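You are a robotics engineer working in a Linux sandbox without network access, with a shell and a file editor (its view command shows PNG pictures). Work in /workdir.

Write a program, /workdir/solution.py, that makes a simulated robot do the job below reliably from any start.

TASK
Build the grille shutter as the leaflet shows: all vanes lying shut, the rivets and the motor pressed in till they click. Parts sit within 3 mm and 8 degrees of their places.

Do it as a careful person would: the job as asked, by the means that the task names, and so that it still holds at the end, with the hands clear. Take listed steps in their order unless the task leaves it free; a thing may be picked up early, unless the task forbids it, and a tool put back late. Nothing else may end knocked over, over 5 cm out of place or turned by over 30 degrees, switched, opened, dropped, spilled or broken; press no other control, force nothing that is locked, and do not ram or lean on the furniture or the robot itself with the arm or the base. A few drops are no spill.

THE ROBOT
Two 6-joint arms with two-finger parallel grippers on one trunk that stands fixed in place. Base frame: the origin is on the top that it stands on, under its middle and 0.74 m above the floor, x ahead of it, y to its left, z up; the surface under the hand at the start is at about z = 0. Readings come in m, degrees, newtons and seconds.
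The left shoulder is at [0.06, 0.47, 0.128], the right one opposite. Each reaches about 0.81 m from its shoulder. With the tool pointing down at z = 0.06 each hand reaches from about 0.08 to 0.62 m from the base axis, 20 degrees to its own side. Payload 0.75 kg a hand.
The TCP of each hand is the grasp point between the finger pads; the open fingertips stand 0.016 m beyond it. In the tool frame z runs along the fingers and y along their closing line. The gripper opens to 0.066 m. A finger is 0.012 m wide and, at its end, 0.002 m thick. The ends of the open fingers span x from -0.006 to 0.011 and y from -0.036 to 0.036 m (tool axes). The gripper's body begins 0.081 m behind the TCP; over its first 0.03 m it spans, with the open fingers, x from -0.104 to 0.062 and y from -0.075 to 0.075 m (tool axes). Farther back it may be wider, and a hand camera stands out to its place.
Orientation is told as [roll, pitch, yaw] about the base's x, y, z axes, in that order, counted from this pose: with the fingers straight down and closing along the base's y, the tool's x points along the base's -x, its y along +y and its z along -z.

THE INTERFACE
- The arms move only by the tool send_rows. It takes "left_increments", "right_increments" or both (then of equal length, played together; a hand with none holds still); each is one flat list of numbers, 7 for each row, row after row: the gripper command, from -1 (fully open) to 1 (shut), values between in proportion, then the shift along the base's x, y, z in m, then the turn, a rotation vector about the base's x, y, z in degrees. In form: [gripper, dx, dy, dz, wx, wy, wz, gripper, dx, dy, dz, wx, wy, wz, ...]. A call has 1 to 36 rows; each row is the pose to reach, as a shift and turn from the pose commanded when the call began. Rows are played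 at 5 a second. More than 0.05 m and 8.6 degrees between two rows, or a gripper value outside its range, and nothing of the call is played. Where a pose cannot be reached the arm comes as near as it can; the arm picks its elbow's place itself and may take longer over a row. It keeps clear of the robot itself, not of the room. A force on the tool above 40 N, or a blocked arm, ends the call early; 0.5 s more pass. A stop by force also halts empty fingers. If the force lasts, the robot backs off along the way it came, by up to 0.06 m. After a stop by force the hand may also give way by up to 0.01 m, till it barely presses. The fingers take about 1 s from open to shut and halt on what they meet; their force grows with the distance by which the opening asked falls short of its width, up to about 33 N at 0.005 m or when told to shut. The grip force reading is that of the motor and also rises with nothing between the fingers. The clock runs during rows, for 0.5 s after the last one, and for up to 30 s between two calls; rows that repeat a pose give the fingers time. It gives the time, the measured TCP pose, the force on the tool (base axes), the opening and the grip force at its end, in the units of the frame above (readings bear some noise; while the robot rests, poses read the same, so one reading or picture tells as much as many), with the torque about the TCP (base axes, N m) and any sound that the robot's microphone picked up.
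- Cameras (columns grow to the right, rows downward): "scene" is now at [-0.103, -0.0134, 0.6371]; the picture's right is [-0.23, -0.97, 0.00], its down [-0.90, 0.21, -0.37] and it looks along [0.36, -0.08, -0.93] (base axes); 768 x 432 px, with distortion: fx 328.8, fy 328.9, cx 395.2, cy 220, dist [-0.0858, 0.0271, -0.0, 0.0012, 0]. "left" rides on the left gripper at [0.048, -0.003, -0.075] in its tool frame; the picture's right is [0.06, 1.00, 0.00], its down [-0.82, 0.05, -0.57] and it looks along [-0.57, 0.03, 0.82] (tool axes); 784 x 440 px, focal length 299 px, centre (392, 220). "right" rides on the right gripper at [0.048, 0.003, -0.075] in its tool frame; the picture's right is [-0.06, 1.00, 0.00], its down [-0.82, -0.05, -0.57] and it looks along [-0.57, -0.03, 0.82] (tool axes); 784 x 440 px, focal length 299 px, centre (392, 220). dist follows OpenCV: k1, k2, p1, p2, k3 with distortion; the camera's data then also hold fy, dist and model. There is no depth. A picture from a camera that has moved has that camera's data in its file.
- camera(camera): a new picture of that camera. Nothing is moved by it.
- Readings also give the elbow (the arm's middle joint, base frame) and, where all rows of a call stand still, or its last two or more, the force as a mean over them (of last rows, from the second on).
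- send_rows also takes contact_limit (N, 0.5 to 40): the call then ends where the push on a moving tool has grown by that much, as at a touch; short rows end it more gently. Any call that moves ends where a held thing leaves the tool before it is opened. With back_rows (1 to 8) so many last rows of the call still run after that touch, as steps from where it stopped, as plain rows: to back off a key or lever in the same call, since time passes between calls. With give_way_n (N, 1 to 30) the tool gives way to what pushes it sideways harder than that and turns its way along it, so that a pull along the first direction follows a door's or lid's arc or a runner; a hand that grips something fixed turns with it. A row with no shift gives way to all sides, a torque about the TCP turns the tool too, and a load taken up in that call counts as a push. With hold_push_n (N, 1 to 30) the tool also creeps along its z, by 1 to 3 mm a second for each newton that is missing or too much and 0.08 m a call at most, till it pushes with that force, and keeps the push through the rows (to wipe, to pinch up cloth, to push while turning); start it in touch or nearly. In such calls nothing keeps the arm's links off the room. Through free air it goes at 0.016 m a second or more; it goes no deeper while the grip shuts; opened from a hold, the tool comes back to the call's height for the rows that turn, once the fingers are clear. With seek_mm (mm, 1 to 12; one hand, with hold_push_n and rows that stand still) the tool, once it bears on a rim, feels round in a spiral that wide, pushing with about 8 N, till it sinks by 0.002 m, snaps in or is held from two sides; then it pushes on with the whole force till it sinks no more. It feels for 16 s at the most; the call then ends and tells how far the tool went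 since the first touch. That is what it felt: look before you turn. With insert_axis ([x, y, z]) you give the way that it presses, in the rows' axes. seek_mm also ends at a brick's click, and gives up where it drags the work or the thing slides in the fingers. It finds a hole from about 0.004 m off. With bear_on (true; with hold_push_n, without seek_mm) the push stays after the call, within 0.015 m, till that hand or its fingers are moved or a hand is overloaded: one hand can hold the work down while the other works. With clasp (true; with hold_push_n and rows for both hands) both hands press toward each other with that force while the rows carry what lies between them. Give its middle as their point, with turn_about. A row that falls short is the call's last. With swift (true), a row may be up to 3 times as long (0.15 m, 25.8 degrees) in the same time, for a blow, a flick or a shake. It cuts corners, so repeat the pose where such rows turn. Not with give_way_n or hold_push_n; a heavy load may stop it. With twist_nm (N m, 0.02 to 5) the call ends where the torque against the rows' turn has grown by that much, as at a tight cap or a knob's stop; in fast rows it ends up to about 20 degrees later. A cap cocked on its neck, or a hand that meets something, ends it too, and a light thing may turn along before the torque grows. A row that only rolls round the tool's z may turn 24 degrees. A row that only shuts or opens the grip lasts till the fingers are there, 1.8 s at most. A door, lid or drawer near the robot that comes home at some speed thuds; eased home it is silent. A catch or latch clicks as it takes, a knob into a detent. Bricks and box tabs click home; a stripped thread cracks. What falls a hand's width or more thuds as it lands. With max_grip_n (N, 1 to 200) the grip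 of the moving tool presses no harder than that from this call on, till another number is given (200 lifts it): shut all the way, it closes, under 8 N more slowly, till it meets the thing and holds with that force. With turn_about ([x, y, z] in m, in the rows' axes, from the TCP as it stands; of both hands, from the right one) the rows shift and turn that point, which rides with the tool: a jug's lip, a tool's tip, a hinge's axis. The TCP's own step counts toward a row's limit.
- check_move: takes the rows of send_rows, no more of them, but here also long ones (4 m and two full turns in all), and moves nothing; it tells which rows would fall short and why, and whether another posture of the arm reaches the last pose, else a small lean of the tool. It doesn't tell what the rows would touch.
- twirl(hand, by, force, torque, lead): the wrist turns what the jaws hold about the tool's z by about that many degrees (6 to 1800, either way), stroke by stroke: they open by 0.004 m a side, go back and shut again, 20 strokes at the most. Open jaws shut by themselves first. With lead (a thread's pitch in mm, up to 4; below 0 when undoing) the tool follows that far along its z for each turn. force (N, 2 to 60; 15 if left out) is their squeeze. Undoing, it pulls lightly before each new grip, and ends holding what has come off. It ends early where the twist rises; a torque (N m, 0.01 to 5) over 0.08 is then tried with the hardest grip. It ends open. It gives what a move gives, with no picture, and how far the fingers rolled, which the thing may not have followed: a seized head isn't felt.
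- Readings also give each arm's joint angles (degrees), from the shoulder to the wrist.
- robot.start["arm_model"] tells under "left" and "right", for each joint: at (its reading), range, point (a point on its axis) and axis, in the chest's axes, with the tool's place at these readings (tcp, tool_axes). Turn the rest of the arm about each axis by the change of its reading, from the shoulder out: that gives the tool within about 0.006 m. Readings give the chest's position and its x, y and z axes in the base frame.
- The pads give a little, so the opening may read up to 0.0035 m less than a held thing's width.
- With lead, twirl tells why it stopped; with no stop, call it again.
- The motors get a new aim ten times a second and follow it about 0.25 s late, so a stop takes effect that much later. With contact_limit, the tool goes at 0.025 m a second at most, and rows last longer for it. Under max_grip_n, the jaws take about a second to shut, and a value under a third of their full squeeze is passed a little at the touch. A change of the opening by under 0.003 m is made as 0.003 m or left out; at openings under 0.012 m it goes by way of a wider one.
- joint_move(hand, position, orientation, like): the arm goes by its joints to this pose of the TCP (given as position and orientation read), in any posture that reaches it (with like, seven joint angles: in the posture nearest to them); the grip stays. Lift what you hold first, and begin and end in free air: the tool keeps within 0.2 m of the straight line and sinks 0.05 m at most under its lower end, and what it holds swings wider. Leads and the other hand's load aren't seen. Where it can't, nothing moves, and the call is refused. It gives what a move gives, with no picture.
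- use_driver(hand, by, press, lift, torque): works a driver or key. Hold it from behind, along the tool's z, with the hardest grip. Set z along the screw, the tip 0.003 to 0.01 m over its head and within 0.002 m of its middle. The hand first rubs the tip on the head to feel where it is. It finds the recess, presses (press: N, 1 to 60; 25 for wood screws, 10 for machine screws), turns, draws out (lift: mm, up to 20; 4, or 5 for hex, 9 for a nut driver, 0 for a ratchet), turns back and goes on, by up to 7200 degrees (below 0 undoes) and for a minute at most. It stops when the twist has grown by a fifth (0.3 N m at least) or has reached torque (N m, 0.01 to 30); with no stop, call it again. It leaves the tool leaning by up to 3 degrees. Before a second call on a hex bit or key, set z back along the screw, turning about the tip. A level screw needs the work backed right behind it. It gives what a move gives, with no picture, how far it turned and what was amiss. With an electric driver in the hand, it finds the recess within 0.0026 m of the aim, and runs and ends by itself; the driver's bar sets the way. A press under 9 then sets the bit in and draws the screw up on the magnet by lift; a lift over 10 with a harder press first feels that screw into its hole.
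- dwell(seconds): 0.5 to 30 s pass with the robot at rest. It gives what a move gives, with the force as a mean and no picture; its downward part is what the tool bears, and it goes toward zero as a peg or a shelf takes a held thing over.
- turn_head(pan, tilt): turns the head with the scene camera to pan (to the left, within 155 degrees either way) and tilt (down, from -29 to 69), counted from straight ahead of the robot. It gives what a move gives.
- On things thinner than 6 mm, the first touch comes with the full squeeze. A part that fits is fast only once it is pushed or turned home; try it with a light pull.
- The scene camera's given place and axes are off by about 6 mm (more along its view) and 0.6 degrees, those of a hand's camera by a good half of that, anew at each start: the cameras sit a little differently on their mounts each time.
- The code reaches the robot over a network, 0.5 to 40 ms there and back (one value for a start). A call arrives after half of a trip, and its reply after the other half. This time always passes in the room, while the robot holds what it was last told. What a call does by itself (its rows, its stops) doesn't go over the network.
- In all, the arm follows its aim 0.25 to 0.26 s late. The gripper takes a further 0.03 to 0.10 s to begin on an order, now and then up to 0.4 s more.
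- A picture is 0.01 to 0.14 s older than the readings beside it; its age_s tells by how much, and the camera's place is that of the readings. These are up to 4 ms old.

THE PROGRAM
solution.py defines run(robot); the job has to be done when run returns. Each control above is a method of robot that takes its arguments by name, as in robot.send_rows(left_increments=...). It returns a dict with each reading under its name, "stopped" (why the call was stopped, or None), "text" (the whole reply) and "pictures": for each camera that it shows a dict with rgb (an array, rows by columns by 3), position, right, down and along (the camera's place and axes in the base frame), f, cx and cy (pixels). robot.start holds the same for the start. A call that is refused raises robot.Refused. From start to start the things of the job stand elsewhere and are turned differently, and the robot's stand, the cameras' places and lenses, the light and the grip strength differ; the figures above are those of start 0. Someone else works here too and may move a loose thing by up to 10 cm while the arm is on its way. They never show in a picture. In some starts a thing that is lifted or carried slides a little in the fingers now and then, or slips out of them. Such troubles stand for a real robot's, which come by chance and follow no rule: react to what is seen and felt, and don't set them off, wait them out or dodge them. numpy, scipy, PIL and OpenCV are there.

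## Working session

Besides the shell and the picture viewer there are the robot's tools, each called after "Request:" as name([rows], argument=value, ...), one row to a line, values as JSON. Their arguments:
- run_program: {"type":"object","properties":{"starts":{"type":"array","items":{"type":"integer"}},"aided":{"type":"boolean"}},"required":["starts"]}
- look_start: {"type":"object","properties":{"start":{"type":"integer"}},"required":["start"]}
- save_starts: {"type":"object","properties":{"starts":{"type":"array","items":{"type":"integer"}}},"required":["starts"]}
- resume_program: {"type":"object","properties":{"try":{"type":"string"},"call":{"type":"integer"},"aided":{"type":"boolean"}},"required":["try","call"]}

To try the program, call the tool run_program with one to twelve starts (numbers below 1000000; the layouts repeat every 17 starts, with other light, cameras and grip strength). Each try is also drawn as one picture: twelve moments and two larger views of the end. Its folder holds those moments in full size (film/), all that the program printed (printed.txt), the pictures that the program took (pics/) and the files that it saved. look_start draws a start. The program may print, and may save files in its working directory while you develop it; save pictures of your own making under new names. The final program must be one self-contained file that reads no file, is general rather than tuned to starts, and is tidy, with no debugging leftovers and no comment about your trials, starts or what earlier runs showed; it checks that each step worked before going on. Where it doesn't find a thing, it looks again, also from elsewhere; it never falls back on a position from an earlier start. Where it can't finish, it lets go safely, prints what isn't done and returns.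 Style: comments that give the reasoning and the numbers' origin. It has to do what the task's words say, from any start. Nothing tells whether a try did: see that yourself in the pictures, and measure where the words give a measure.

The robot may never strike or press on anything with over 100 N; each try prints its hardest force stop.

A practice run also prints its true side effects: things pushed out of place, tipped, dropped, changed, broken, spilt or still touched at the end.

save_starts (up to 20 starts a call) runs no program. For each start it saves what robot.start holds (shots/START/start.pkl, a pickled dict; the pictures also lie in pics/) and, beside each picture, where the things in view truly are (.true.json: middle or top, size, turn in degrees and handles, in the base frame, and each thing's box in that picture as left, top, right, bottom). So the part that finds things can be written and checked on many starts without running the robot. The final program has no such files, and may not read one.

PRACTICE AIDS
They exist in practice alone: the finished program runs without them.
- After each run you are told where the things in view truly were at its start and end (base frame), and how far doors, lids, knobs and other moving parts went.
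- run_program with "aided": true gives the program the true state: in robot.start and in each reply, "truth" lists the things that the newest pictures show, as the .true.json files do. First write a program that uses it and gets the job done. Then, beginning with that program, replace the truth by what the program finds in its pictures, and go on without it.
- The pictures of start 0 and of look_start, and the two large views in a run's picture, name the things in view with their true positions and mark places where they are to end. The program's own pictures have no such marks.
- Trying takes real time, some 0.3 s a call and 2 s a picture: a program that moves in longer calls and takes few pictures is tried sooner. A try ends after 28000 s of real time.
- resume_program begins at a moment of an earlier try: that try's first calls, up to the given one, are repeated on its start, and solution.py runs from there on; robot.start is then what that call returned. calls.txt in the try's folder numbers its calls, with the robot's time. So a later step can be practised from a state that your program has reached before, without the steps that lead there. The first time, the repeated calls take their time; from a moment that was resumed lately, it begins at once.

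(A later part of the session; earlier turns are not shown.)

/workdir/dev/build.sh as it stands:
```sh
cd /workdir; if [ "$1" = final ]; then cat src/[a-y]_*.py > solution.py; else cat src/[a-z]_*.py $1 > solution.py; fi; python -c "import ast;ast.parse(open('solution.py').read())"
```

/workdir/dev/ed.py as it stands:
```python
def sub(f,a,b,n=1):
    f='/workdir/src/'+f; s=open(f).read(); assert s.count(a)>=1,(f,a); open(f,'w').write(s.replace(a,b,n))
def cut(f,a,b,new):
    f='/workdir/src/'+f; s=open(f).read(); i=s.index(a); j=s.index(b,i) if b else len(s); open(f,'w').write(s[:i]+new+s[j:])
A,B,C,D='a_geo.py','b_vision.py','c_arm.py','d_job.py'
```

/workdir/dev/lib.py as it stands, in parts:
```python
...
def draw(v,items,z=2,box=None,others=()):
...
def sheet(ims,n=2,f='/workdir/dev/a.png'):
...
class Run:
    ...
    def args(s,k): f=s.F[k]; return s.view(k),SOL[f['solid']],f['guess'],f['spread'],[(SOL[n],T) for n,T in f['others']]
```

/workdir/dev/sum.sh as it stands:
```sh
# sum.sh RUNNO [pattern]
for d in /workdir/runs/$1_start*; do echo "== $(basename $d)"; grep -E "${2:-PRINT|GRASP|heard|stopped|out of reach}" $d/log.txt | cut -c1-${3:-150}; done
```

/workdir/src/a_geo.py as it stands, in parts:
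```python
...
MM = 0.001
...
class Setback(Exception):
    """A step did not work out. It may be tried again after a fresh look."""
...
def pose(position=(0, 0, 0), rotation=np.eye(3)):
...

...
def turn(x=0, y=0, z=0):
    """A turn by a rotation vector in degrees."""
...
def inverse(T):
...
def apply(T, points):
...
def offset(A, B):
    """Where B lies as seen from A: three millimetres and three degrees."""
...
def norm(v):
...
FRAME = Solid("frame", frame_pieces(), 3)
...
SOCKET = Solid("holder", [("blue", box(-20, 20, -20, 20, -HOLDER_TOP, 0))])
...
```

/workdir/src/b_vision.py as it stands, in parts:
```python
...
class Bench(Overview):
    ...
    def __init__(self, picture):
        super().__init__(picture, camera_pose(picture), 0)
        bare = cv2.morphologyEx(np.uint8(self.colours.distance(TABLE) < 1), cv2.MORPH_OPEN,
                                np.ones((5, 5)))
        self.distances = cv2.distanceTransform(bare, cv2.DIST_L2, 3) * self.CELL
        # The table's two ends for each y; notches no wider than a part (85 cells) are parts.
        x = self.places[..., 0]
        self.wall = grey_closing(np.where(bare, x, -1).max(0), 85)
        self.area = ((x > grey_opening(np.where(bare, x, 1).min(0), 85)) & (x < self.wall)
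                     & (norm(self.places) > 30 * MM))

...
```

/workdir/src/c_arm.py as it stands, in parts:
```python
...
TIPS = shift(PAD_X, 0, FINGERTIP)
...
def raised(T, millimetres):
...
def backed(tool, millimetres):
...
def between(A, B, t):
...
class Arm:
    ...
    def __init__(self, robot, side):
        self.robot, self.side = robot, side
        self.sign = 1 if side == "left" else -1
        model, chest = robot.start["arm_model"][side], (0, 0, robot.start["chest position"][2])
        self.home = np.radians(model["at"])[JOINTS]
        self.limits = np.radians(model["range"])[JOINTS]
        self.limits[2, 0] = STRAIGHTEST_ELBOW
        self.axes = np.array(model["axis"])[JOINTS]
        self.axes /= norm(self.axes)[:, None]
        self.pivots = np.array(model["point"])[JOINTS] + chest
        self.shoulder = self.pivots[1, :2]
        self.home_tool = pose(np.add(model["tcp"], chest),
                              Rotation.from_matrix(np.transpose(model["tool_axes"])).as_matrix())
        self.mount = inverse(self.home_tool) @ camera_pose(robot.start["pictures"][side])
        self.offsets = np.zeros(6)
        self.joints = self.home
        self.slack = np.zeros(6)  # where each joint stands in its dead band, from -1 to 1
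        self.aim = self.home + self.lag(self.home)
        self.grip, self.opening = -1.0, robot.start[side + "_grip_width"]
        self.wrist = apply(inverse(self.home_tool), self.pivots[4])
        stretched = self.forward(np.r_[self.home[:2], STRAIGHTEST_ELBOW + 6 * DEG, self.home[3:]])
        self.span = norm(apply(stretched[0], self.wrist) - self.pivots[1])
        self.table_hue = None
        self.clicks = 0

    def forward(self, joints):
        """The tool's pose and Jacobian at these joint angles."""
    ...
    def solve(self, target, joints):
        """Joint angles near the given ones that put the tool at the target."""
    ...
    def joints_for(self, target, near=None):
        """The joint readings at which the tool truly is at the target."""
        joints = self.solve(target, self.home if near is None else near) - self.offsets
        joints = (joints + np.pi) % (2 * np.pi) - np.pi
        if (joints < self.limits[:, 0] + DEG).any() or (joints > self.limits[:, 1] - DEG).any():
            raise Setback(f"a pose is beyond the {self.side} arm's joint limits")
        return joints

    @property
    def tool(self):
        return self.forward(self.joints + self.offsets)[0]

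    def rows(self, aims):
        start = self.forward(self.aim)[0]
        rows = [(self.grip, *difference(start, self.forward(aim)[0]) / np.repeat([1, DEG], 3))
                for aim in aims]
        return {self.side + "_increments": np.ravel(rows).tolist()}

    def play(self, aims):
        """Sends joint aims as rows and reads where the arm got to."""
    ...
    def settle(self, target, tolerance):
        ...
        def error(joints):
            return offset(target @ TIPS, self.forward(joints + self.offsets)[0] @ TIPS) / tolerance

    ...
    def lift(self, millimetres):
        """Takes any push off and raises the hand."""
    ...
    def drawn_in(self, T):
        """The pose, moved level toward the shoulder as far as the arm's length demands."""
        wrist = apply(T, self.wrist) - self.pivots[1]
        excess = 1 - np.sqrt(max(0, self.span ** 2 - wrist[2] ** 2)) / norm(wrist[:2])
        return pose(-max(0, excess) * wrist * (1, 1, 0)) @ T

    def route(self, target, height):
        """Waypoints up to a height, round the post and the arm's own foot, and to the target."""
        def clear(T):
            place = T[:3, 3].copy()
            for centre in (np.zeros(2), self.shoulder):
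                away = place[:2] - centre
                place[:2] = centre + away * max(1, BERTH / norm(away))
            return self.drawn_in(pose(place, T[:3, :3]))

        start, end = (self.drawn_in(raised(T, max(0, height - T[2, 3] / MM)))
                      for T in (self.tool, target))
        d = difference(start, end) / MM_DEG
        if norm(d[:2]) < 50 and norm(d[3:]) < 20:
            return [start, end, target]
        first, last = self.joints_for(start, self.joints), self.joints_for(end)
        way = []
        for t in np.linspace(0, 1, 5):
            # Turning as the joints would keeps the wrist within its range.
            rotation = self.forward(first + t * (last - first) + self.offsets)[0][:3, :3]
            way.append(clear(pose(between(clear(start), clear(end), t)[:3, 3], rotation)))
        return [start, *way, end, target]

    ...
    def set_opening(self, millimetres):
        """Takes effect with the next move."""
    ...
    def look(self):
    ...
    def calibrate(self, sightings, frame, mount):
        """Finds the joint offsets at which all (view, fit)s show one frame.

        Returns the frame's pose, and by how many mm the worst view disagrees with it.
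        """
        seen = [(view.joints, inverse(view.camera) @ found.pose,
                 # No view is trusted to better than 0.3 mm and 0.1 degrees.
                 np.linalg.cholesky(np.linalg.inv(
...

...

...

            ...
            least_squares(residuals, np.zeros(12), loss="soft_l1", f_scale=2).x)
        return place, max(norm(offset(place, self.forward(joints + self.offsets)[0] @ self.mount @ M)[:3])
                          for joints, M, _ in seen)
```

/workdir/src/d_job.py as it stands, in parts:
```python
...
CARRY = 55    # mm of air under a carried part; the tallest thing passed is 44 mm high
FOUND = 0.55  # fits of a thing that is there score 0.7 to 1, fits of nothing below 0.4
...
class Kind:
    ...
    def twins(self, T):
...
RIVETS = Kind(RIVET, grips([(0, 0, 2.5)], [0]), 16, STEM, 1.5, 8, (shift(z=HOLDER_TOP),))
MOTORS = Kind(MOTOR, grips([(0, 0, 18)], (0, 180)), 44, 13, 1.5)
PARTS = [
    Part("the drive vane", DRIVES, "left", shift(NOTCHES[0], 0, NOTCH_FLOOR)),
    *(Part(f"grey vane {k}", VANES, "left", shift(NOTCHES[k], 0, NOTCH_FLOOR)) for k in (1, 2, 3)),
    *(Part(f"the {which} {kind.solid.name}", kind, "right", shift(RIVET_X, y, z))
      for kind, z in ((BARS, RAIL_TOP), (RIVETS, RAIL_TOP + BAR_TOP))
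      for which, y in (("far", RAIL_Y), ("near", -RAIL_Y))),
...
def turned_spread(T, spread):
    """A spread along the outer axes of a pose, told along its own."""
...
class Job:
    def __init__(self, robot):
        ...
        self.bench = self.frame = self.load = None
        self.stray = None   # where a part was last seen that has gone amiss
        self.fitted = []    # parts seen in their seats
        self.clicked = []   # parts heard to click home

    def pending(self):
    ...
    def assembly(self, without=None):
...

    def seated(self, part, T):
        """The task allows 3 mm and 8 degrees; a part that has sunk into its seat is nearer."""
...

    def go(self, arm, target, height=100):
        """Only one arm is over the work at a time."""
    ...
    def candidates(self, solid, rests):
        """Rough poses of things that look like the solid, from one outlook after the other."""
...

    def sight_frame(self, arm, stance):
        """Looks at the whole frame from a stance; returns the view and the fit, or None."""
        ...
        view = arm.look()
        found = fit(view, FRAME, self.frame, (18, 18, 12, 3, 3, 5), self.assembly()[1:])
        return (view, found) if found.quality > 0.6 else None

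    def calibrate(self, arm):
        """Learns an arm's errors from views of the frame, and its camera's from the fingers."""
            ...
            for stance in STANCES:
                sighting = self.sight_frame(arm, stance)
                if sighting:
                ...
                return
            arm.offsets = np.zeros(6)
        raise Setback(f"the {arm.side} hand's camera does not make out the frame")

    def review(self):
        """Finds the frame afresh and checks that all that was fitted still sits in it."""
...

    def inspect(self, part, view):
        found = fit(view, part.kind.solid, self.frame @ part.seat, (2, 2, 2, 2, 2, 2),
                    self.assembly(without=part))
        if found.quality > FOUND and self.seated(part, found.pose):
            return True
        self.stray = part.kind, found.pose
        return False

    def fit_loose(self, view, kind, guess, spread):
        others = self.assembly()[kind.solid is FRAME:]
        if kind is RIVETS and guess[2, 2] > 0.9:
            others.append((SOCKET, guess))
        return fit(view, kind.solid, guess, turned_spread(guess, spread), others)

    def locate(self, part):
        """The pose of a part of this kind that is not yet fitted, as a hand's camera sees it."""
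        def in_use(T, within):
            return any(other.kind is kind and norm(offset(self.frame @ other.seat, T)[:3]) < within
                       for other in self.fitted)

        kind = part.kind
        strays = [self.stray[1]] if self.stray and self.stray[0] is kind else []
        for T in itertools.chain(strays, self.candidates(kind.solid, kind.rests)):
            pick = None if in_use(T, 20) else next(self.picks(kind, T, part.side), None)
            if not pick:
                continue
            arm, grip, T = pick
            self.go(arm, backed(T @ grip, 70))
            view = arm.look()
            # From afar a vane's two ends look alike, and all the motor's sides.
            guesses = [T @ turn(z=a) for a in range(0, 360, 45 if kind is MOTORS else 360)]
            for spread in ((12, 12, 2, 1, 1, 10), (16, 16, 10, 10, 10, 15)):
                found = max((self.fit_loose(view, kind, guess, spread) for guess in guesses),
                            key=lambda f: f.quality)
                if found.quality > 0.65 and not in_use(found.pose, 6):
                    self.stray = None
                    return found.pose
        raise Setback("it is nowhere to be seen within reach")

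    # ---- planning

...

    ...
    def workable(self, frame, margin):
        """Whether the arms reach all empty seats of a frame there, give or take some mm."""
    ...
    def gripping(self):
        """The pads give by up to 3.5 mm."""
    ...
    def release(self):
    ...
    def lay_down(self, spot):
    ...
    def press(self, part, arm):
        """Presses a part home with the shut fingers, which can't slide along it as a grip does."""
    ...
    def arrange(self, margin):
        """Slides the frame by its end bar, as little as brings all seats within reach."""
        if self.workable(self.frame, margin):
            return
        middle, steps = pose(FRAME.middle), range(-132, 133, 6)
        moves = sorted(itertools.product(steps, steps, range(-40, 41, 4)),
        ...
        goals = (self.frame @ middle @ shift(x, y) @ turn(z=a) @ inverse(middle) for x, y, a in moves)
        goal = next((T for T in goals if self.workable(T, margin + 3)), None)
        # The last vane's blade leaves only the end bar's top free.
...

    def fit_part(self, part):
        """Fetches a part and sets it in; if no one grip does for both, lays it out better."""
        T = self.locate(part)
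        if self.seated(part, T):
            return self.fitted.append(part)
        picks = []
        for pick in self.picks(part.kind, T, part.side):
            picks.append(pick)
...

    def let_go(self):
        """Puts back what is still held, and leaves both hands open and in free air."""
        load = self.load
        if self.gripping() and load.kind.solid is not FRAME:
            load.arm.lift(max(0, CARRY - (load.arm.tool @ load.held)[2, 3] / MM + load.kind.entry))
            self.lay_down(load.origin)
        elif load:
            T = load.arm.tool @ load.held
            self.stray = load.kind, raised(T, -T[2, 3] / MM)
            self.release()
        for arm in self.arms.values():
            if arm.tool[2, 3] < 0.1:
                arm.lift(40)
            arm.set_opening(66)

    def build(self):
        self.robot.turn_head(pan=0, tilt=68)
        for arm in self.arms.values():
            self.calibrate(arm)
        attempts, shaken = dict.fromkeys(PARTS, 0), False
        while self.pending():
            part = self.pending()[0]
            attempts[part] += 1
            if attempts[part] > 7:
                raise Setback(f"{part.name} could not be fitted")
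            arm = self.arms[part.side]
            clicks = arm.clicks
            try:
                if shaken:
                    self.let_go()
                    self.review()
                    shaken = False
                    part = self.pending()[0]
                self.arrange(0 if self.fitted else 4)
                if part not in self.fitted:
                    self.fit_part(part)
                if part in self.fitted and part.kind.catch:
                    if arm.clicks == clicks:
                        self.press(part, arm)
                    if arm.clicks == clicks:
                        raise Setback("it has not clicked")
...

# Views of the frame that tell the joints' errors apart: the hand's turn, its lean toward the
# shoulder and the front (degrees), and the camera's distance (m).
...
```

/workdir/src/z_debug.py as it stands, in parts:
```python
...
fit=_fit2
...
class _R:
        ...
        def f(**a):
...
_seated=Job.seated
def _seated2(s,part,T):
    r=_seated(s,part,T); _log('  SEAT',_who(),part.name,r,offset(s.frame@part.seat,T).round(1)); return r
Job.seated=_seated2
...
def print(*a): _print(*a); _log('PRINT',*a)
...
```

Request:
run_program(starts=[0,4,8,12])

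```text
start 0: the program ran to its end; ended at 502 s after 469 calls; force stops 0; side effects: none; picture: runs/019_start0/film.png
truly, at the start (base frame, m): shutter frame middle [0.198, -0.048, 0.015], turned -98.0 degrees; drive vane middle [0.232, 0.151, 0.009], turned -62.0 degrees; shutter vane middle [0.253, 0.254, 0.009], turned -95.0 degrees; shutter vane middle [0.057, 0.142, 0.009], turned -77.0 degrees; shutter vane middle [0.06, 0.241, 0.009], turned -112.0 degrees; keeper bar middle [0.057, -0.314, 0.006], turned -84.0 degrees; keeper bar middle [-0.001, -0.259, 0.006], turned -102.0 degrees; push rivet middle [0.227, -0.286, 0.022], turned -112.0 degrees; push rivet middle [0.211, -0.327, 0.022], turned -112.0 degrees; shutter motor middle [0.32, -0.275, 0.018], turned -75.0 degrees; leaflet middle [0.472, 0.051, 0.133], turned -93.0 degrees; rivet holder middle [0.219, -0.306, 0.013], turned -112.0 degrees; parts bin middle [0.49, 0.45, 0.063], turned -93.0 degrees
truly, at the end (base frame, m): shutter frame middle [0.201, -0.049, 0.015], turned -98.0 degrees; drive vane middle [0.197, 0.016, 0.02], turned -98.0 degrees; shutter vane middle [0.171, -0.114, 0.02], turned -98.0 degrees; shutter vane middle [0.185, -0.027, 0.02], turned -98.0 degrees; shutter vane middle [0.178, -0.07, 0.02], turned -98.0 degrees; keeper bar middle [0.122, -0.025, 0.026], turned -98.0 degrees; keeper bar middle [0.244, -0.043, 0.026], turned -98.0 degrees; push rivet middle [0.245, -0.042, 0.028], turned -88.0 degrees; push rivet middle [0.122, -0.025, 0.028], turned -45.0 degrees; shutter motor middle [0.286, 0.018, 0.022], turned -98.0 degrees; rivet holder middle [0.219, -0.306, 0.013], turned -112.0 degrees; parts bin middle [0.49, 0.45, 0.063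], turned -93.0 degrees; parts bin middle [0.49, -0.55, 0.063], turned -87.0 degrees; leaflet middle [0.472, 0.051, 0.133], turned -93.0 degrees
The shutter is built.
calls 469 cpu 40

start 4: the program ran to its end; ended at 563 s after 502 calls; force stops 0; side effects: none; picture: runs/019_start4/film.png
truly, at the start (base frame, m): shutter frame middle [0.218, 0.041, 0.015], turned -75.0 degrees; drive vane middle [0.326, 0.259, 0.009], turned -84.0 degrees; shutter vane middle [0.342, 0.348, 0.009], turned -72.0 degrees; shutter vane middle [0.011, 0.126, 0.009], turned -89.0 degrees; shutter vane middle [0.048, 0.242, 0.009], turned -115.0 degrees; keeper bar middle [-0.005, -0.183, 0.006], turned -114.0 degrees; keeper bar middle [0.136, -0.19, 0.006], turned -117.0 degrees; push rivet middle [0.231, -0.152, 0.022], turned -76.0 degrees; push rivet middle [0.242, -0.194, 0.022], turned -76.0 degrees; shutter motor middle [0.311, -0.194, 0.018], turned -97.0 degrees; leaflet middle [0.478, -0.051, 0.133], turned -95.0 degrees; rivet holder middle [0.237, -0.173, 0.013], turned -76.0 degrees; parts bin middle [0.49, -0.45, 0.063], turned -87.0 degrees
truly, at the end (base frame, m): shutter frame middle [0.197, -0.016, 0.015], turned -83.0 degrees; drive vane middle [0.175, 0.046, 0.02], turned -83.0 degrees; shutter vane middle [0.187, -0.085, 0.02], turned -83.0 degrees; shutter vane middle [0.174, 0.002, 0.02], turned -83.0 degrees; shutter vane middle [0.181, -0.042, 0.02], turned -83.0 degrees; keeper bar middle [0.237, 0.003, 0.026], turned -83.0 degrees; keeper bar middle [0.114, -0.013, 0.026], turned -83.0 degrees; push rivet middle [0.114, -0.013, 0.028], turned -119.0 degrees; push rivet middle [0.237, 0.003, 0.028], turned -30.0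 degrees; shutter motor middle [0.261, 0.072, 0.022], turned -83.0 degrees; rivet holder middle [0.236, -0.175, 0.013], turned -76.0 degrees; parts bin middle [0.49, -0.45, 0.063], turned -87.0 degrees; parts bin middle [0.49, 0.55, 0.063], turned -93.0 degrees; leaflet middle [0.478, -0.051, 0.133], turned -95.0 degrees
Trying the drive vane again: stopped in row 7 (left hand): the held thing left the tool; the commanded pose is now the measured one
Not done: the drive vane, grey vane 3, the near keeper bar
calls 502 cpu 46

start 8: the program ran to its end; ended at 524 s after 430 calls; force stops 0; side effects: none; picture: runs/019_start8/film.png
truly, at the start (base frame, m): shutter frame middle [0.18, -0.068, 0.015], turned -84.0 degrees; drive vane middle [0.179, 0.144, 0.009], turned -90.0 degrees; shutter vane middle [0.278, 0.271, 0.009], turned -85.0 degrees; shutter vane middle [0.016, 0.151, 0.009], turned -88.0 degrees; shutter vane middle [0.064, 0.283, 0.009], turned -74.0 degrees; keeper bar middle [-0.002, -0.286, 0.006], turned -102.0 degrees; keeper bar middle [0.115, -0.322, 0.006], turned -79.0 degrees; push rivet middle [0.213, -0.277, 0.022], turned -116.0 degrees; push rivet middle [0.194, -0.316, 0.022], turned -116.0 degrees; shutter motor middle [0.308, -0.272, 0.018], turned -115.0 degrees; leaflet middle [0.469, 0.037, 0.133], turned -91.0 degrees; rivet holder middle [0.204, -0.296, 0.013], turned -116.0 degrees; parts bin middle [0.49, 0.45, 0.063], turned -93.0 degrees
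truly, at the end (base frame, m): shutter frame middle [0.194, -0.054, 0.015], turned -95.0 degrees; drive vane middle [0.186, 0.011, 0.02], turned -95.0 degrees; shutter vane middle [0.278, 0.271, 0.009], turned -85.0 degrees; shutter vane middle [0.176, -0.033, 0.02], turned -95.0 degrees; shutter vane middle [0.064, 0.283, 0.009], turned -74.0 degrees; keeper bar middle [-0.002, -0.286, 0.006], turned -102.0 degrees; keeper bar middle [0.115, -0.322, 0.006], turned -79.0 degrees; push rivet middle [0.213, -0.277, 0.022], turned -116.0 degrees; push rivet middle [0.194, -0.316, 0.022], turned -116.0 degrees; shutter motor middle [0.308, -0.272, 0.018], turned -115.0 degrees; rivet holder middle [0.204, -0.296, 0.013], turned -116.0 degrees; parts bin middle [0.49, 0.45, 0.063], turned -93.0 degrees; parts bin middle [0.49, -0.55, 0.063], turned -87.0 degrees; leaflet middle [0.469, 0.037, 0.133], turned -91.0 degrees
Trying the drive vane again: the left hand does not get to its place
Trying the drive vane again: the drive vane is no longer where it lay
Trying the drive vane again: the left hand does not get to its place
Trying the drive vane again: the left hand does not get to its place
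Trying the drive vane again: the left hand does not get to its place
Trying the drive vane again: the drive vane is not between the fingers
Giving up: the drive vane could not be fitted
Not done: the drive vane, grey vane 2, grey vane 3, the far keeper bar, the near keeper bar, the far rivet, the near rivet, the motor
calls 430 cpu 44

start 12: the program ran to its end; ended at 521 s after 481 calls; force stops 0; side effects: none; picture: runs/019_start12/film.png
truly, at the start (base frame, m): shutter frame middle [0.189, -0.02, 0.015], turned -92.0 degrees; drive vane middle [0.229, 0.153, 0.009], turned -88.0 degrees; shutter vane middle [0.267, 0.27, 0.009], turned -109.0 degrees; shutter vane middle [0.024, 0.137, 0.009], turned -94.0 degrees; shutter vane middle [0.085, 0.255, 0.009], turned -62.0 degrees; keeper bar middle [0.043, -0.224, 0.006], turned -103.0 degrees; keeper bar middle [0.127, -0.227, 0.006], turned -93.0 degrees; push rivet middle [0.227, -0.231, 0.022], turned -105.0 degrees; push rivet middle [0.216, -0.273, 0.022], turned -105.0 degrees; shutter motor middle [0.303, -0.286, 0.018], turned -69.0 degrees; leaflet middle [0.475, -0.1, 0.133], turned -97.0 degrees; rivet holder middle [0.221, -0.252, 0.013], turned -105.0 degrees; parts bin middle [0.49, 0.45, 0.063], turned -93.0 degrees
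truly, at the end (base frame, m): shutter frame middle [0.188, -0.021, 0.015], turned -93.0 degrees; drive vane middle [0.179, 0.044, 0.02], turned -93.0 degrees; shutter vane middle [0.166, -0.088, 0.02], turned -93.0 degrees; shutter vane middle [0.167, -0.044, 0.02], turned -93.0 degrees; shutter vane middle [0.17, 0.0, 0.02], turned -93.0 degrees; keeper bar middle [0.231, -0.01, 0.026], turned -93.0 degrees; keeper bar middle [0.108, -0.004, 0.026], turned -93.0 degrees; push rivet middle [0.107, -0.004, 0.028], turned -114.0 degrees; push rivet middle [0.231, -0.01, 0.028], turned -68.0 degrees; shutter motor middle [0.267, 0.054, 0.022], turned -93.0 degrees; rivet holder middle [0.221, -0.254, 0.013], turned -104.0 degrees; parts bin middle [0.49, 0.45, 0.063], turned -93.0 degrees; parts bin middle [0.49, -0.55, 0.063], turned -87.0 degrees; leaflet middle [0.475, -0.1, 0.133], turned -97.0 degrees
Not done: the drive vane, grey vane 1, grey vane 3
calls 481 cpu 48
```

```bash
cd /workdir; sh dev/sum.sh 019 "PRINT|GRASP|stopped|out of reach"
```

```text
== 019_start0
  GRASP drive vane left 0 [211. 159.  -1.] -62
  GRASP vane left 0 [ 45. 156.  -1.] -77
  GRASP vane left 0 [ 58. 255.  -1.] -112
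  GRASP vane left 0 [248. 266.  -1.] -96
  GRASP keeper bar right 0 [  -8. -261.   -1.] -102
  GRASP keeper bar right 1 [  50. -314.   -1.] -84
  GRASP rivet right 0 [ 221. -283.   25.] -82
  GRASP rivet right 0 [ 205. -323.   25.] -82
  GRASP motor right 0 [ 308. -272.    1.] -75
PRINT The shutter is built.
== 019_start12
  GRASP drive vane left 0 [217. 166.  -1.] -90
  GRASP vane left 0 [ 77. 270.   0.] -64
  GRASP vane left 0 [ 21. 155.   1.] -96
  GRASP vane left 0 [271. 281.  -1.] -111
  GRASP keeper bar right 0 [  37. -226.   -0.] -101
  GRASP keeper bar right 0 [ 121. -225.   -0.] -91
  GRASP rivet right 0 [ 212. -270.   25.] -83
  GRASP rivet right 0 [ 221. -228.   24.] -82
  GRASP motor right 0 [ 294. -282.    0.] -67
PRINT Not done: the drive vane, grey vane 1, grey vane 3
== 019_start4
  GRASP frame right 0 [189.  35.   0.] -74
  GRASP drive vane left 0 [314. 268.  -0.] -85
c123 t141 l follow<move<lift 7 [301.8 268.1  74.7] [-0.1  0.2  4.6] F [0.7, 0.0, 1.1] w0.0 26.2 {'stopped': 'stopped in row 7 (left hand): the held th
PRINT Trying the drive vane again: stopped in row 7 (left hand): the held thing left the tool; the commanded pose is now the measured one
  GRASP drive vane left 0 [310. 273.   0.] -87
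  GRASP vane left 0 [  4. 143.  -0.] -90
  GRASP vane left 0 [ 49. 257.  -0.] -116
  GRASP vane left 0 [335. 357.   0.] -73
  GRASP keeper bar right 0 [ -11. -185.    1.] -113
  GRASP keeper bar right 0 [ 130. -198.    0.] -121
  GRASP rivet right 0 [ 237. -193.   25.] -82
  GRASP rivet right 0 [ 225. -151.   25.] -37
  GRASP motor right 0 [ 299. -190.   -1.] -96
PRINT Not done: the drive vane, grey vane 3, the near keeper bar
== 019_start8
  GRASP frame right 0 [167. -69.   0.] -83
  GRASP drive vane left 0 [179. 155.   0.] -90
  GRASP frame right 0 [170. -57.   0.] -92
  GRASP vane left 0 [ 22. 163.  -0.] -88
  GRASP frame right 0 [172. -57.  -0.] -93
  GRASP drive vane left 0 [189.  22.   1.] -96
PRINT Trying the drive vane again: the left hand does not get to its place
  GRASP drive vane left 0 [180.  -2.   0.] 86
PRINT Trying the drive vane again: the drive vane is no longer where it lay
  GRASP drive vane left 0 [189.  22.   1.] -96
PRINT Trying the drive vane again: the left hand does not get to its place
  GRASP drive vane left 0 [193.  20.  -1.] -96
PRINT Trying the drive vane again: the left hand does not get to its place
  GRASP drive vane left 0 [190.  19.   1.] -96
PRINT Trying the drive vane again: the left hand does not get to its place
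  GRASP frame right 0 [178. -57.   0.] -94
  GRASP drive vane left 0 [172.  23.  30.] -95
PRINT Trying the drive vane again: the drive vane is not between the fingers
PRINT Giving up: the drive vane could not be fitted
PRINT Not done: the drive vane, grey vane 2, grey vane 3, the far keeper bar, the near keeper bar, the far rivet, the near rivet, the motor
```

```bash
cd /workdir; for s in 4 12; do tail -24 runs/019_start$s/log.txt | grep -E "SEAT.*False|frame q" | cut -c1-170; done; grep -E "SEAT|review frame|GRASP|CAL" runs/019_start8/log.txt | cut -c1-170 | sed -n '7,8p;15,36p'
```

```text
   F134 pic500 sight_frame<review<build frame q0.96 d [-0.8  -0.52 -0.98  0.   -0.56  1.09] at [168.45 -18.31  -0.98] -81.4
  SEAT inspect<review<build the drive vane False [ 0.4  0.2  2.2 -0.3  4.  -0.1]
  SEAT inspect<review<build the near keeper bar False [ 2.  -0.4  2.  -1.6  0.5  0.3]
   F127 pic479 sight_frame<review<build frame q0.99 d [-5.57 -1.84 -1.02  0.07 -0.42 -1.08] at [156.76 -18.43  -1.02] -91.1
  SEAT inspect<review<build the drive vane False [ 0.1 -0.4  2.6 -0.1  3.9 -0.3]
  SEAT inspect<review<build grey vane 1 False [ 0.4  0.5  2.4 -0.1  3.6 -0.2]
  SEAT inspect<review<build grey vane 3 False [ 1.4  0.5  2.6  0.4  1.8 -0.1]
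  CAL worst 0.7 [-0.41  0.04 -0.38  2.9  -1.81  0.02] [ 40.12  -2.53 -67.55] rms [0.28 0.36 0.13 0.09 0.11 0.04]
  CAL worst 0.6 [-0.4  -0.   -0.33  2.88 -1.83  0.07] [ 40.09  -2.51 -67.55] rms [0.29 0.32 0.17 0.09 0.14 0.07]
  CAL worst 1.1 [ 1.07  0.6  -0.39 -0.93 -3.37  1.89] [ 44.29   4.42 -73.44] rms [0.4  0.21 0.31 0.12 0.13 0.08]
  CAL worst 1.0 [ 1.06  0.63 -0.43 -0.94 -3.33  1.89] [ 44.33   4.42 -73.42] rms [0.36 0.21 0.3  0.13 0.13 0.08]
  GRASP frame right 0 [167. -69.   0.] -83
  SEAT fit_part<build the drive vane False [-121.7    5.4   -9.6   -0.1   -0.3    0.3]
  GRASP drive vane left 0 [179. 155.   0.] -90
  SEAT inspect<fit_part<build the drive vane True [ 0.1 -0.4  0.6  0.4 -0.7  0.3]
  GRASP frame right 0 [170. -57.   0.] -92
  SEAT inspect<review<arrange the drive vane False [ 0.7 -0.1  2.2  0.   2.2  0.1]
  SEAT fit_part<build grey vane 1 False [-170.7 -157.2   -9.8    0.    -0.1    3.4]
  GRASP vane left 0 [ 22. 163.  -0.] -88
  SEAT inspect<fit_part<build grey vane 1 True [ 0.2 -0.   0.7  0.2 -0.5 -0.1]
  GRASP frame right 0 [172. -57.  -0.] -93
  SEAT inspect<review<arrange grey vane 1 True [ 0.6  0.1  1.3 -0.4  1.5  0.2]
  SEAT fit_part<build the drive vane False [ 6.   9.4 -9.   1.   0.4 -2.7]
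  GRASP drive vane left 0 [189.  22.   1.] -96
  SEAT inspect<review<build grey vane 1 True [ 1.   0.1  2.  -0.4  2.2  0.1]
  SEAT fit_part<build the drive vane False [ 30.2   1.4  -9.6   0.5  -0.1 178.8]
  GRASP drive vane left 0 [180.  -2.   0.] 86
  SEAT inspect<review<build grey vane 1 True [ 0.7  0.1  1.4 -0.2  1.5 -0. ]
  SEAT fit_part<build the drive vane False [ 5.8  8.7 -8.8  1.1  0.4 -2.7]
  GRASP drive vane left 0 [189.  22.   1.] -96
  SEAT inspect<review<build grey vane 1 True [ 0.9  0.1  1.8 -0.1  1.9  0. ]
```

```bash
cd /workdir; grep -E "F[0-9]+ .*(locate).*drive" runs/019_start8/log.txt | cut -c1-170 | head -8; python - <<'E'
exec(open('/workdir/dev/lib.py').read())
r=Run('019_start12'); v,S,g,sp,o=r.args(128)
a=draw(v,[(S,r.F[128]['pose'])],4,(270,20,510,230),o)
b=draw(v,[(FRAME,r.F[127]['pose'])],4,(270,20,510,230),r.args(127)[4])
sheet([a,b])
E
```

```text
   F34 pic108 fit_loose<locate<fit_part drive vane q0.99 d [ 2.32 -0.26  0.46 -0.19 -0.36 -0.32] at [178.74 154.68   0.46] -90.3
   F58 pic237 fit_loose<locate<fit_part drive vane q0.67 d [3.24 2.01 0.69 0.96 0.16 1.36] at [188.59  22.31   0.69] -96.1
   F62 pic262 fit_loose<locate<fit_part drive vane q0.63 d [1.55 2.24 0.59 0.92 0.28 1.48] at [189.03  21.96   0.59] -96.0
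   F63 pic262 fit_loose<locate<fit_part drive vane q0.64 d [ 1.03  6.74  1.74 -3.81  1.86  1.58] at [193.57  21.89   1.74] -96.0
   F64 pic268 fit_loose<locate<fit_part drive vane q0.30 d [15.61  2.22  0.63  0.09 -2.51  3.49] at [ 396.61 -518.78    0.63] 3.5
   F65 pic268 fit_loose<locate<fit_part drive vane q0.05 d [15.62  6.41 -2.75 -9.82 -6.05  3.11] at [ 396.62 -514.59   -2.75] 3.6
   F66 pic280 fit_loose<locate<fit_part drive vane q0.36 d [28.06  7.64  0.62  0.18  0.72  4.27] at [ 401.06 -519.36    0.62] 4.3
   F67 pic280 fit_loose<locate<fit_part drive vane q0.09 d [19.07  5.58  0.6   3.31  3.64 -1.72] at [ 392.07 -521.42    0.6 ] -1.6
```

View /workdir/dev/a.png

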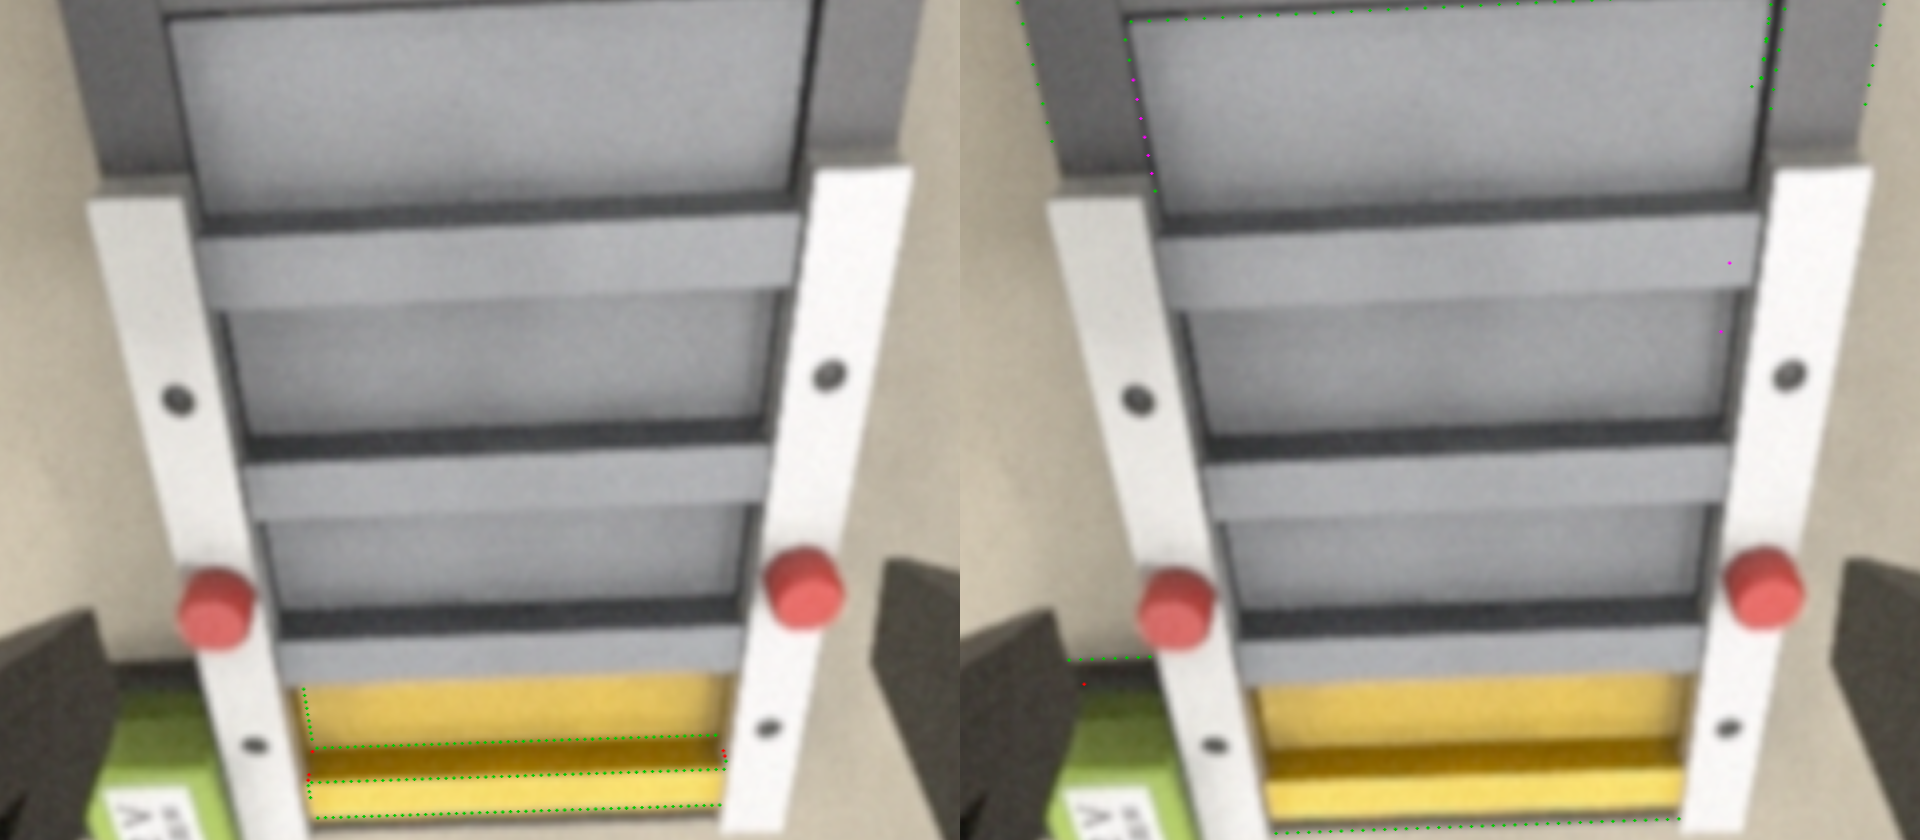

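```bash
cd /workdir; awk '/GRASP frame/{n++} n>=1&&n<=2' runs/019_start8/log.txt | grep -E "arrange|frame" | cut -c1-150 | head -44
```

```text
  GRASP frame right 0 [167. -69.   0.] -83
   F32 pic81 fit_loose<grasp<arrange frame q0.97 d [ 0.09 -0.51  0.19 -0.59 -0.27 -0.07] at [166.38 -69.35   0.19] -83.0
c88 t98 r fingers<grasp<arrange 3 [ 181.8 -164.9   25.4] [-0.   0.6  7.1] F [2.2, 5.9, 0.3] w13.6 29.0 
c89 t100 r follow<move<arrange 6 [ 173.2 -146.1   25.3] [-0.3 -0.1 -0.2] F [-0.4, -6.4, 4.2] w13.6 28.8 
c90 t101 r follow<settle<arrange 1 [ 173.  -144.3   25.3] [ 0.1  0.1 -0.5] F [0.2, -4.1, 7.8] w13.6 29.0 
c91 t102 r fingers<release<arrange 3 [ 172.  -142.3   23.4] [ 0.3  0.1 -0.8] F [-0.5, -2.4, 1.5] w21.3 0.0 
   F33 pic100 sight_frame<review<arrange frame q1.00 d [-6.1   2.65  0.46 -0.12 -0.04 -0.64] at [171.05 -47.9    0.46] -90.6
   F37 pic126 track_frame<insert<fit_part frame q0.99 d [ 7.76 -0.81 -0.18  0.02  0.07 -1.5 ] at [170.15 -55.65   0.29] -92.1
   F39 pic129 track_frame<insert<fit_part frame q1.00 d [-0.06 -0.03 -0.23 -0.03 -0.02  0.03] at [170.12 -55.59   0.05] -92.1
   F41 pic140 track_frame<fit_part<build frame q0.71 d [ 1.57  0.25  0.15 -0.05 -0.   -0.07] at [170.31 -57.17   0.2 ] -92.2
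  GRASP frame right 0 [170. -57.   0.] -92
   F43 pic149 fit_loose<grasp<arrange frame q1.00 d [-7.49 -1.11  1.25 -0.39 -0.29  1.64] at [169.49 -49.64   1.46] -90.5
c156 t171 r fingers<grasp<arrange 3 [ 171.7 -145.1   26.7] [-0.9  1.2 -0.3] F [-0.8, -3.3, 1.2] w13.6 29.1 
c157 t172 r follow<move<arrange 1 [ 171.6 -145.3   26.6] [-0.4  1.1 -1.5] F [2.4, 5.4, 0.2] w13.6 28.3 
c158 t174 r fingers<release<arrange 3 [ 171.1 -146.2   26. ] [-0.4  1.1 -2.1] F [2.3, 4.2, -1.5] w21.3 0.0 
   F44 pic167 sight_frame<review<arrange frame q0.98 d [-6.24  2.29  0.17 -0.12 -0.15 -1.71] at [172.69 -49.76   0.17] -91.7
   F45 pic167 inspect<review<arrange drive vane q0.71 d [ 0.71 -0.12  2.24  0.01  2.18  0.14] at [174.99  30.52  11.99] -91.6
  SEAT inspect<review<arrange the drive vane False [ 0.7 -0.1  2.2  0.   2.2  0.1]
   F49 pic188 track_frame<insert<fit_part frame q0.78 d [ 7.63 -0.52 -0.61 -0.18  0.31 -1.72] at [171.95 -57.38  -0.41] -93.4
   F51 pic191 track_frame<insert<fit_part frame q0.68 d [ 0.09 -0.4   0.32  0.11 -0.05  0.1 ] at [171.54 -57.45  -0.09] -93.3
   F53 pic204 track_frame<fit_part<build frame q0.64 d [-0.05  0.08 -0.01  0.15 -0.    0.04] at [171.63 -57.4   -0.1 ] -93.3
```

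```bash
cd /workdir; python - <<'E'
exec(open('dev/ed.py').read())
sub(B,'''.max(0), 85)
''','''.max(0), 85, mode="nearest")
''')
# common coordinates for both arms
sub(C,"        self.offsets = np.zeros(6)\n","        self.offsets, self.base = np.zeros(6), np.eye(4)\n")
sub(C,"        joints = self.solve(target, self.home if near is None else near) - self.offsets\n        joints = (joints + np.pi)","        joints = self.solve(inverse(self.base) @ target, self.home if near is None else near)\n        joints = (joints - self.offsets + np.pi)")
sub(C,'''    @property
    def tool(self):
        return self.forward(self.joints + self.offsets)[0]
''','''    def tool_at(self, joints):
        return self.base @ self.forward(joints + self.offsets)[0]

    @property
    def tool(self):
        return self.tool_at(self.joints)
''')
sub(C,"self.forward(joints + self.offsets)[0] @ TIPS)","self.tool_at(joints) @ TIPS)")
sub(C,"apply(T, self.wrist) - self.pivots[1]\n        excess","apply(T, self.wrist) - apply(self.base, self.pivots[1])\n        excess")
sub(C,"self.forward(first + t * (last - first) + self.offsets)[0][:3, :3]","self.tool_at(first + t * (last - first))[:3, :3]")
sub(C,"self.forward(joints + self.offsets)[0] @ self.mount @ M)","self.tool_at(joints) @ self.mount @ M)")

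sub(D,'''        self.stray = None   # where a part was last seen that has gone amiss
''','''        self.strays = {}    # where parts that have gone amiss were last seen
''')
cut(D,"    def seated(self","    def go(",'''    def seated(self, part, found, view):
        """Whether a fit shows a part within the task's 3 mm and 8 degrees of its seat.

        A part left on a rim is at least 4.5 mm too high; the camera judges depth to 0.8 %.
        """
        miss = min((offset(self.frame @ part.seat, twin) for twin in part.kind.twins(found.pose)),
                   key=lambda d: norm(d[3:]))
        doubt = 0.008 * norm(offset(view.camera, found.pose)[:3])
        return (found.quality > FOUND and norm(miss[:2]) < 2.8
                and abs(miss[2]) < 1.5 + doubt + part.kind.catch
                and norm(miss[3:5 if part.kind is RIVETS else 6]) < 6)

''')
sub(D,"                return\n            arm.offsets = np.zeros(6)","                return self.frame\n            arm.offsets = np.zeros(6)")
sub(D,"    def sight_frame(self, arm, stance):","    def sight_frame(self, arm, stance, spread=(14, 14, .1, .02, .02, 5)):")
sub(D,"self.frame, (18, 18, 12, 3, 3, 5), self.assembly()[1:])","self.frame, spread, self.assembly()[1:])")
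sub(D,"sighting = self.sight_frame(arm, stance)","sighting = self.sight_frame(arm, stance, (18, 18, 12, 3, 3, 5))")
cut(D,"    def inspect(self","    # ---- planning",'''    def inspect(self, part, view):
        found = fit(view, part.kind.solid, self.frame @ part.seat, (2, 2, 2, 2, 2, 2),
                    self.assembly(without=part))
        self.strays[part] = found.pose
        return self.seated(part, found, view)

    def fit_loose(self, view, kind, guess, spread):
        others = self.assembly()[kind.solid is FRAME:]
        if kind is RIVETS and guess[2, 2] > 0.9:
            others.append((SOCKET, guess))
        return fit(view, kind.solid, guess, turned_spread(guess, spread), others)

    def recognise(self, view, kind, T):
        """The best fit near a rough pose; if none is good, the thing may lie on top of another."""
        middle = pose(kind.solid.middle)
        # From afar a vane's two ends look alike, and all the motor's sides.
        step = 45 if kind is MOTORS else 180 * min(kind.symmetry, 2)
        guesses = [T @ middle @ turn(z=a) @ inverse(middle) for a in range(0, 360, step)]
        fits = [self.fit_loose(view, kind, guess, (12, 12, 2, 1, 1, 10)) for guess in guesses]
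        for height in (7, 16, 26):
            if max(found.quality for found in fits) < 0.85:
                fits += [self.fit_loose(view, kind, raised(guess, height), (12, 12, 5, 7, 7, 12))
                         for guess in guesses]
        return max(fits, key=lambda found: found.quality)

    def locate(self, part):
        """Finds a thing of the part's kind that is not yet fitted; returns the fit and view."""
        def in_use(T, within):
            return any(other.kind is kind and norm(offset(self.frame @ other.seat, T)[:3]) < within
                       for other in self.fitted)

        kind = part.kind
        strays = [self.strays.pop(part)] if part in self.strays else []
        for T in itertools.chain(strays, self.candidates(kind.solid, kind.rests)):
            pick = None if in_use(T, 20) else next(self.picks(kind, T, part.side), None)
            if pick:
                arm, grip, T = pick
                self.go(arm, backed(T @ grip, 70))
                view = arm.look()
                found = self.recognise(view, kind, T)
                if found.quality > 0.7 and not in_use(found.pose, 6):
                    return found, view
        raise Setback("it is nowhere to be seen within reach")

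''')
sub(D,'''        T = self.locate(part)
        if self.seated(part, T):
            return self.fitted.append(part)
        picks = []
        for pick in self.picks(part.kind, T, part.side):''','''        found, view = self.locate(part)
        if self.seated(part, found, view):
            return self.fitted.append(part)
        picks = []
        for pick in self.picks(part.kind, found.pose, part.side):''')
cut(D,"    def let_go(self)","# Views of the frame",'''    def let_go(self):
        """Puts back what is still held, and leaves both hands open and in free air."""
        load = self.load
        if self.gripping() and load.kind.solid is not FRAME:
            load.arm.lift(max(0, CARRY - (load.arm.tool @ load.held)[2, 3] / MM + load.kind.entry))
            self.lay_down(load.origin)
        elif load:
            T = load.arm.tool @ load.held
            if load.kind.solid is not FRAME:
                self.strays[self.pending()[0]] = raised(T, -T[2, 3] / MM)
            self.release()
        for arm in self.arms.values():
            if arm.tool[2, 3] < 0.1:
                arm.lift(40)
            arm.set_opening(66)

    def advance(self):
        """Does the next thing that the first unfinished part needs."""
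        part = self.pending()[0]
        margin = 0 if self.fitted else 4
        if not self.workable(self.frame, margin):
            return self.arrange(8)
        clicks = sum(arm.clicks for arm in self.arms.values())
        try:
            if part not in self.fitted:
                self.fit_part(part)
            else:
                self.press(part, self.arms[part.side])
        finally:
            if part.kind.catch and sum(arm.clicks for arm in self.arms.values()) > clicks:
                self.clicked.append(part)

    def build(self):
        self.robot.turn_head(pan=0, tilt=68)
        # Each arm places the frame a few mm differently; from here on both use the mean.
        frames = [self.calibrate(arm) for arm in self.arms.values()]
        self.frame = between(*frames, 0.5)
        for arm, frame in zip(self.arms.values(), frames):
            arm.base = self.frame @ inverse(frame)
        attempts, shaken = dict.fromkeys(PARTS, 0), False
        while self.pending():
            part = self.pending()[0]
            attempts[part] += 1
            if attempts[part] > 8:
                raise Setback(f"{part.name} could not be fitted")
            try:
                if shaken:
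                    self.let_go()
                    self.review()
                    shaken = False
                self.advance()
            except Setback as why:
                print(f"Trying {part.name} again: {why}")
                shaken = True
        self.review()


''')
sub(D,'''        if self.workable(self.frame, margin):
            return
''','')
sub(D,"self.workable(T, margin + 3)","self.workable(T, margin)")
s=open('/workdir/src/z_debug.py').read()
s=s.replace("def _seated2(s,part,T):\n    r=_seated(s,part,T);","def _seated2(s,part,f,v):\n    r=_seated(s,part,f,v); T=f.pose;").replace("part.name,r,offset","part.name,r,'q%.2f'%f.quality,offset")
open('/workdir/src/z_debug.py','w').write(s)
E
sh dev/build.sh
```

```text
(no output)
```

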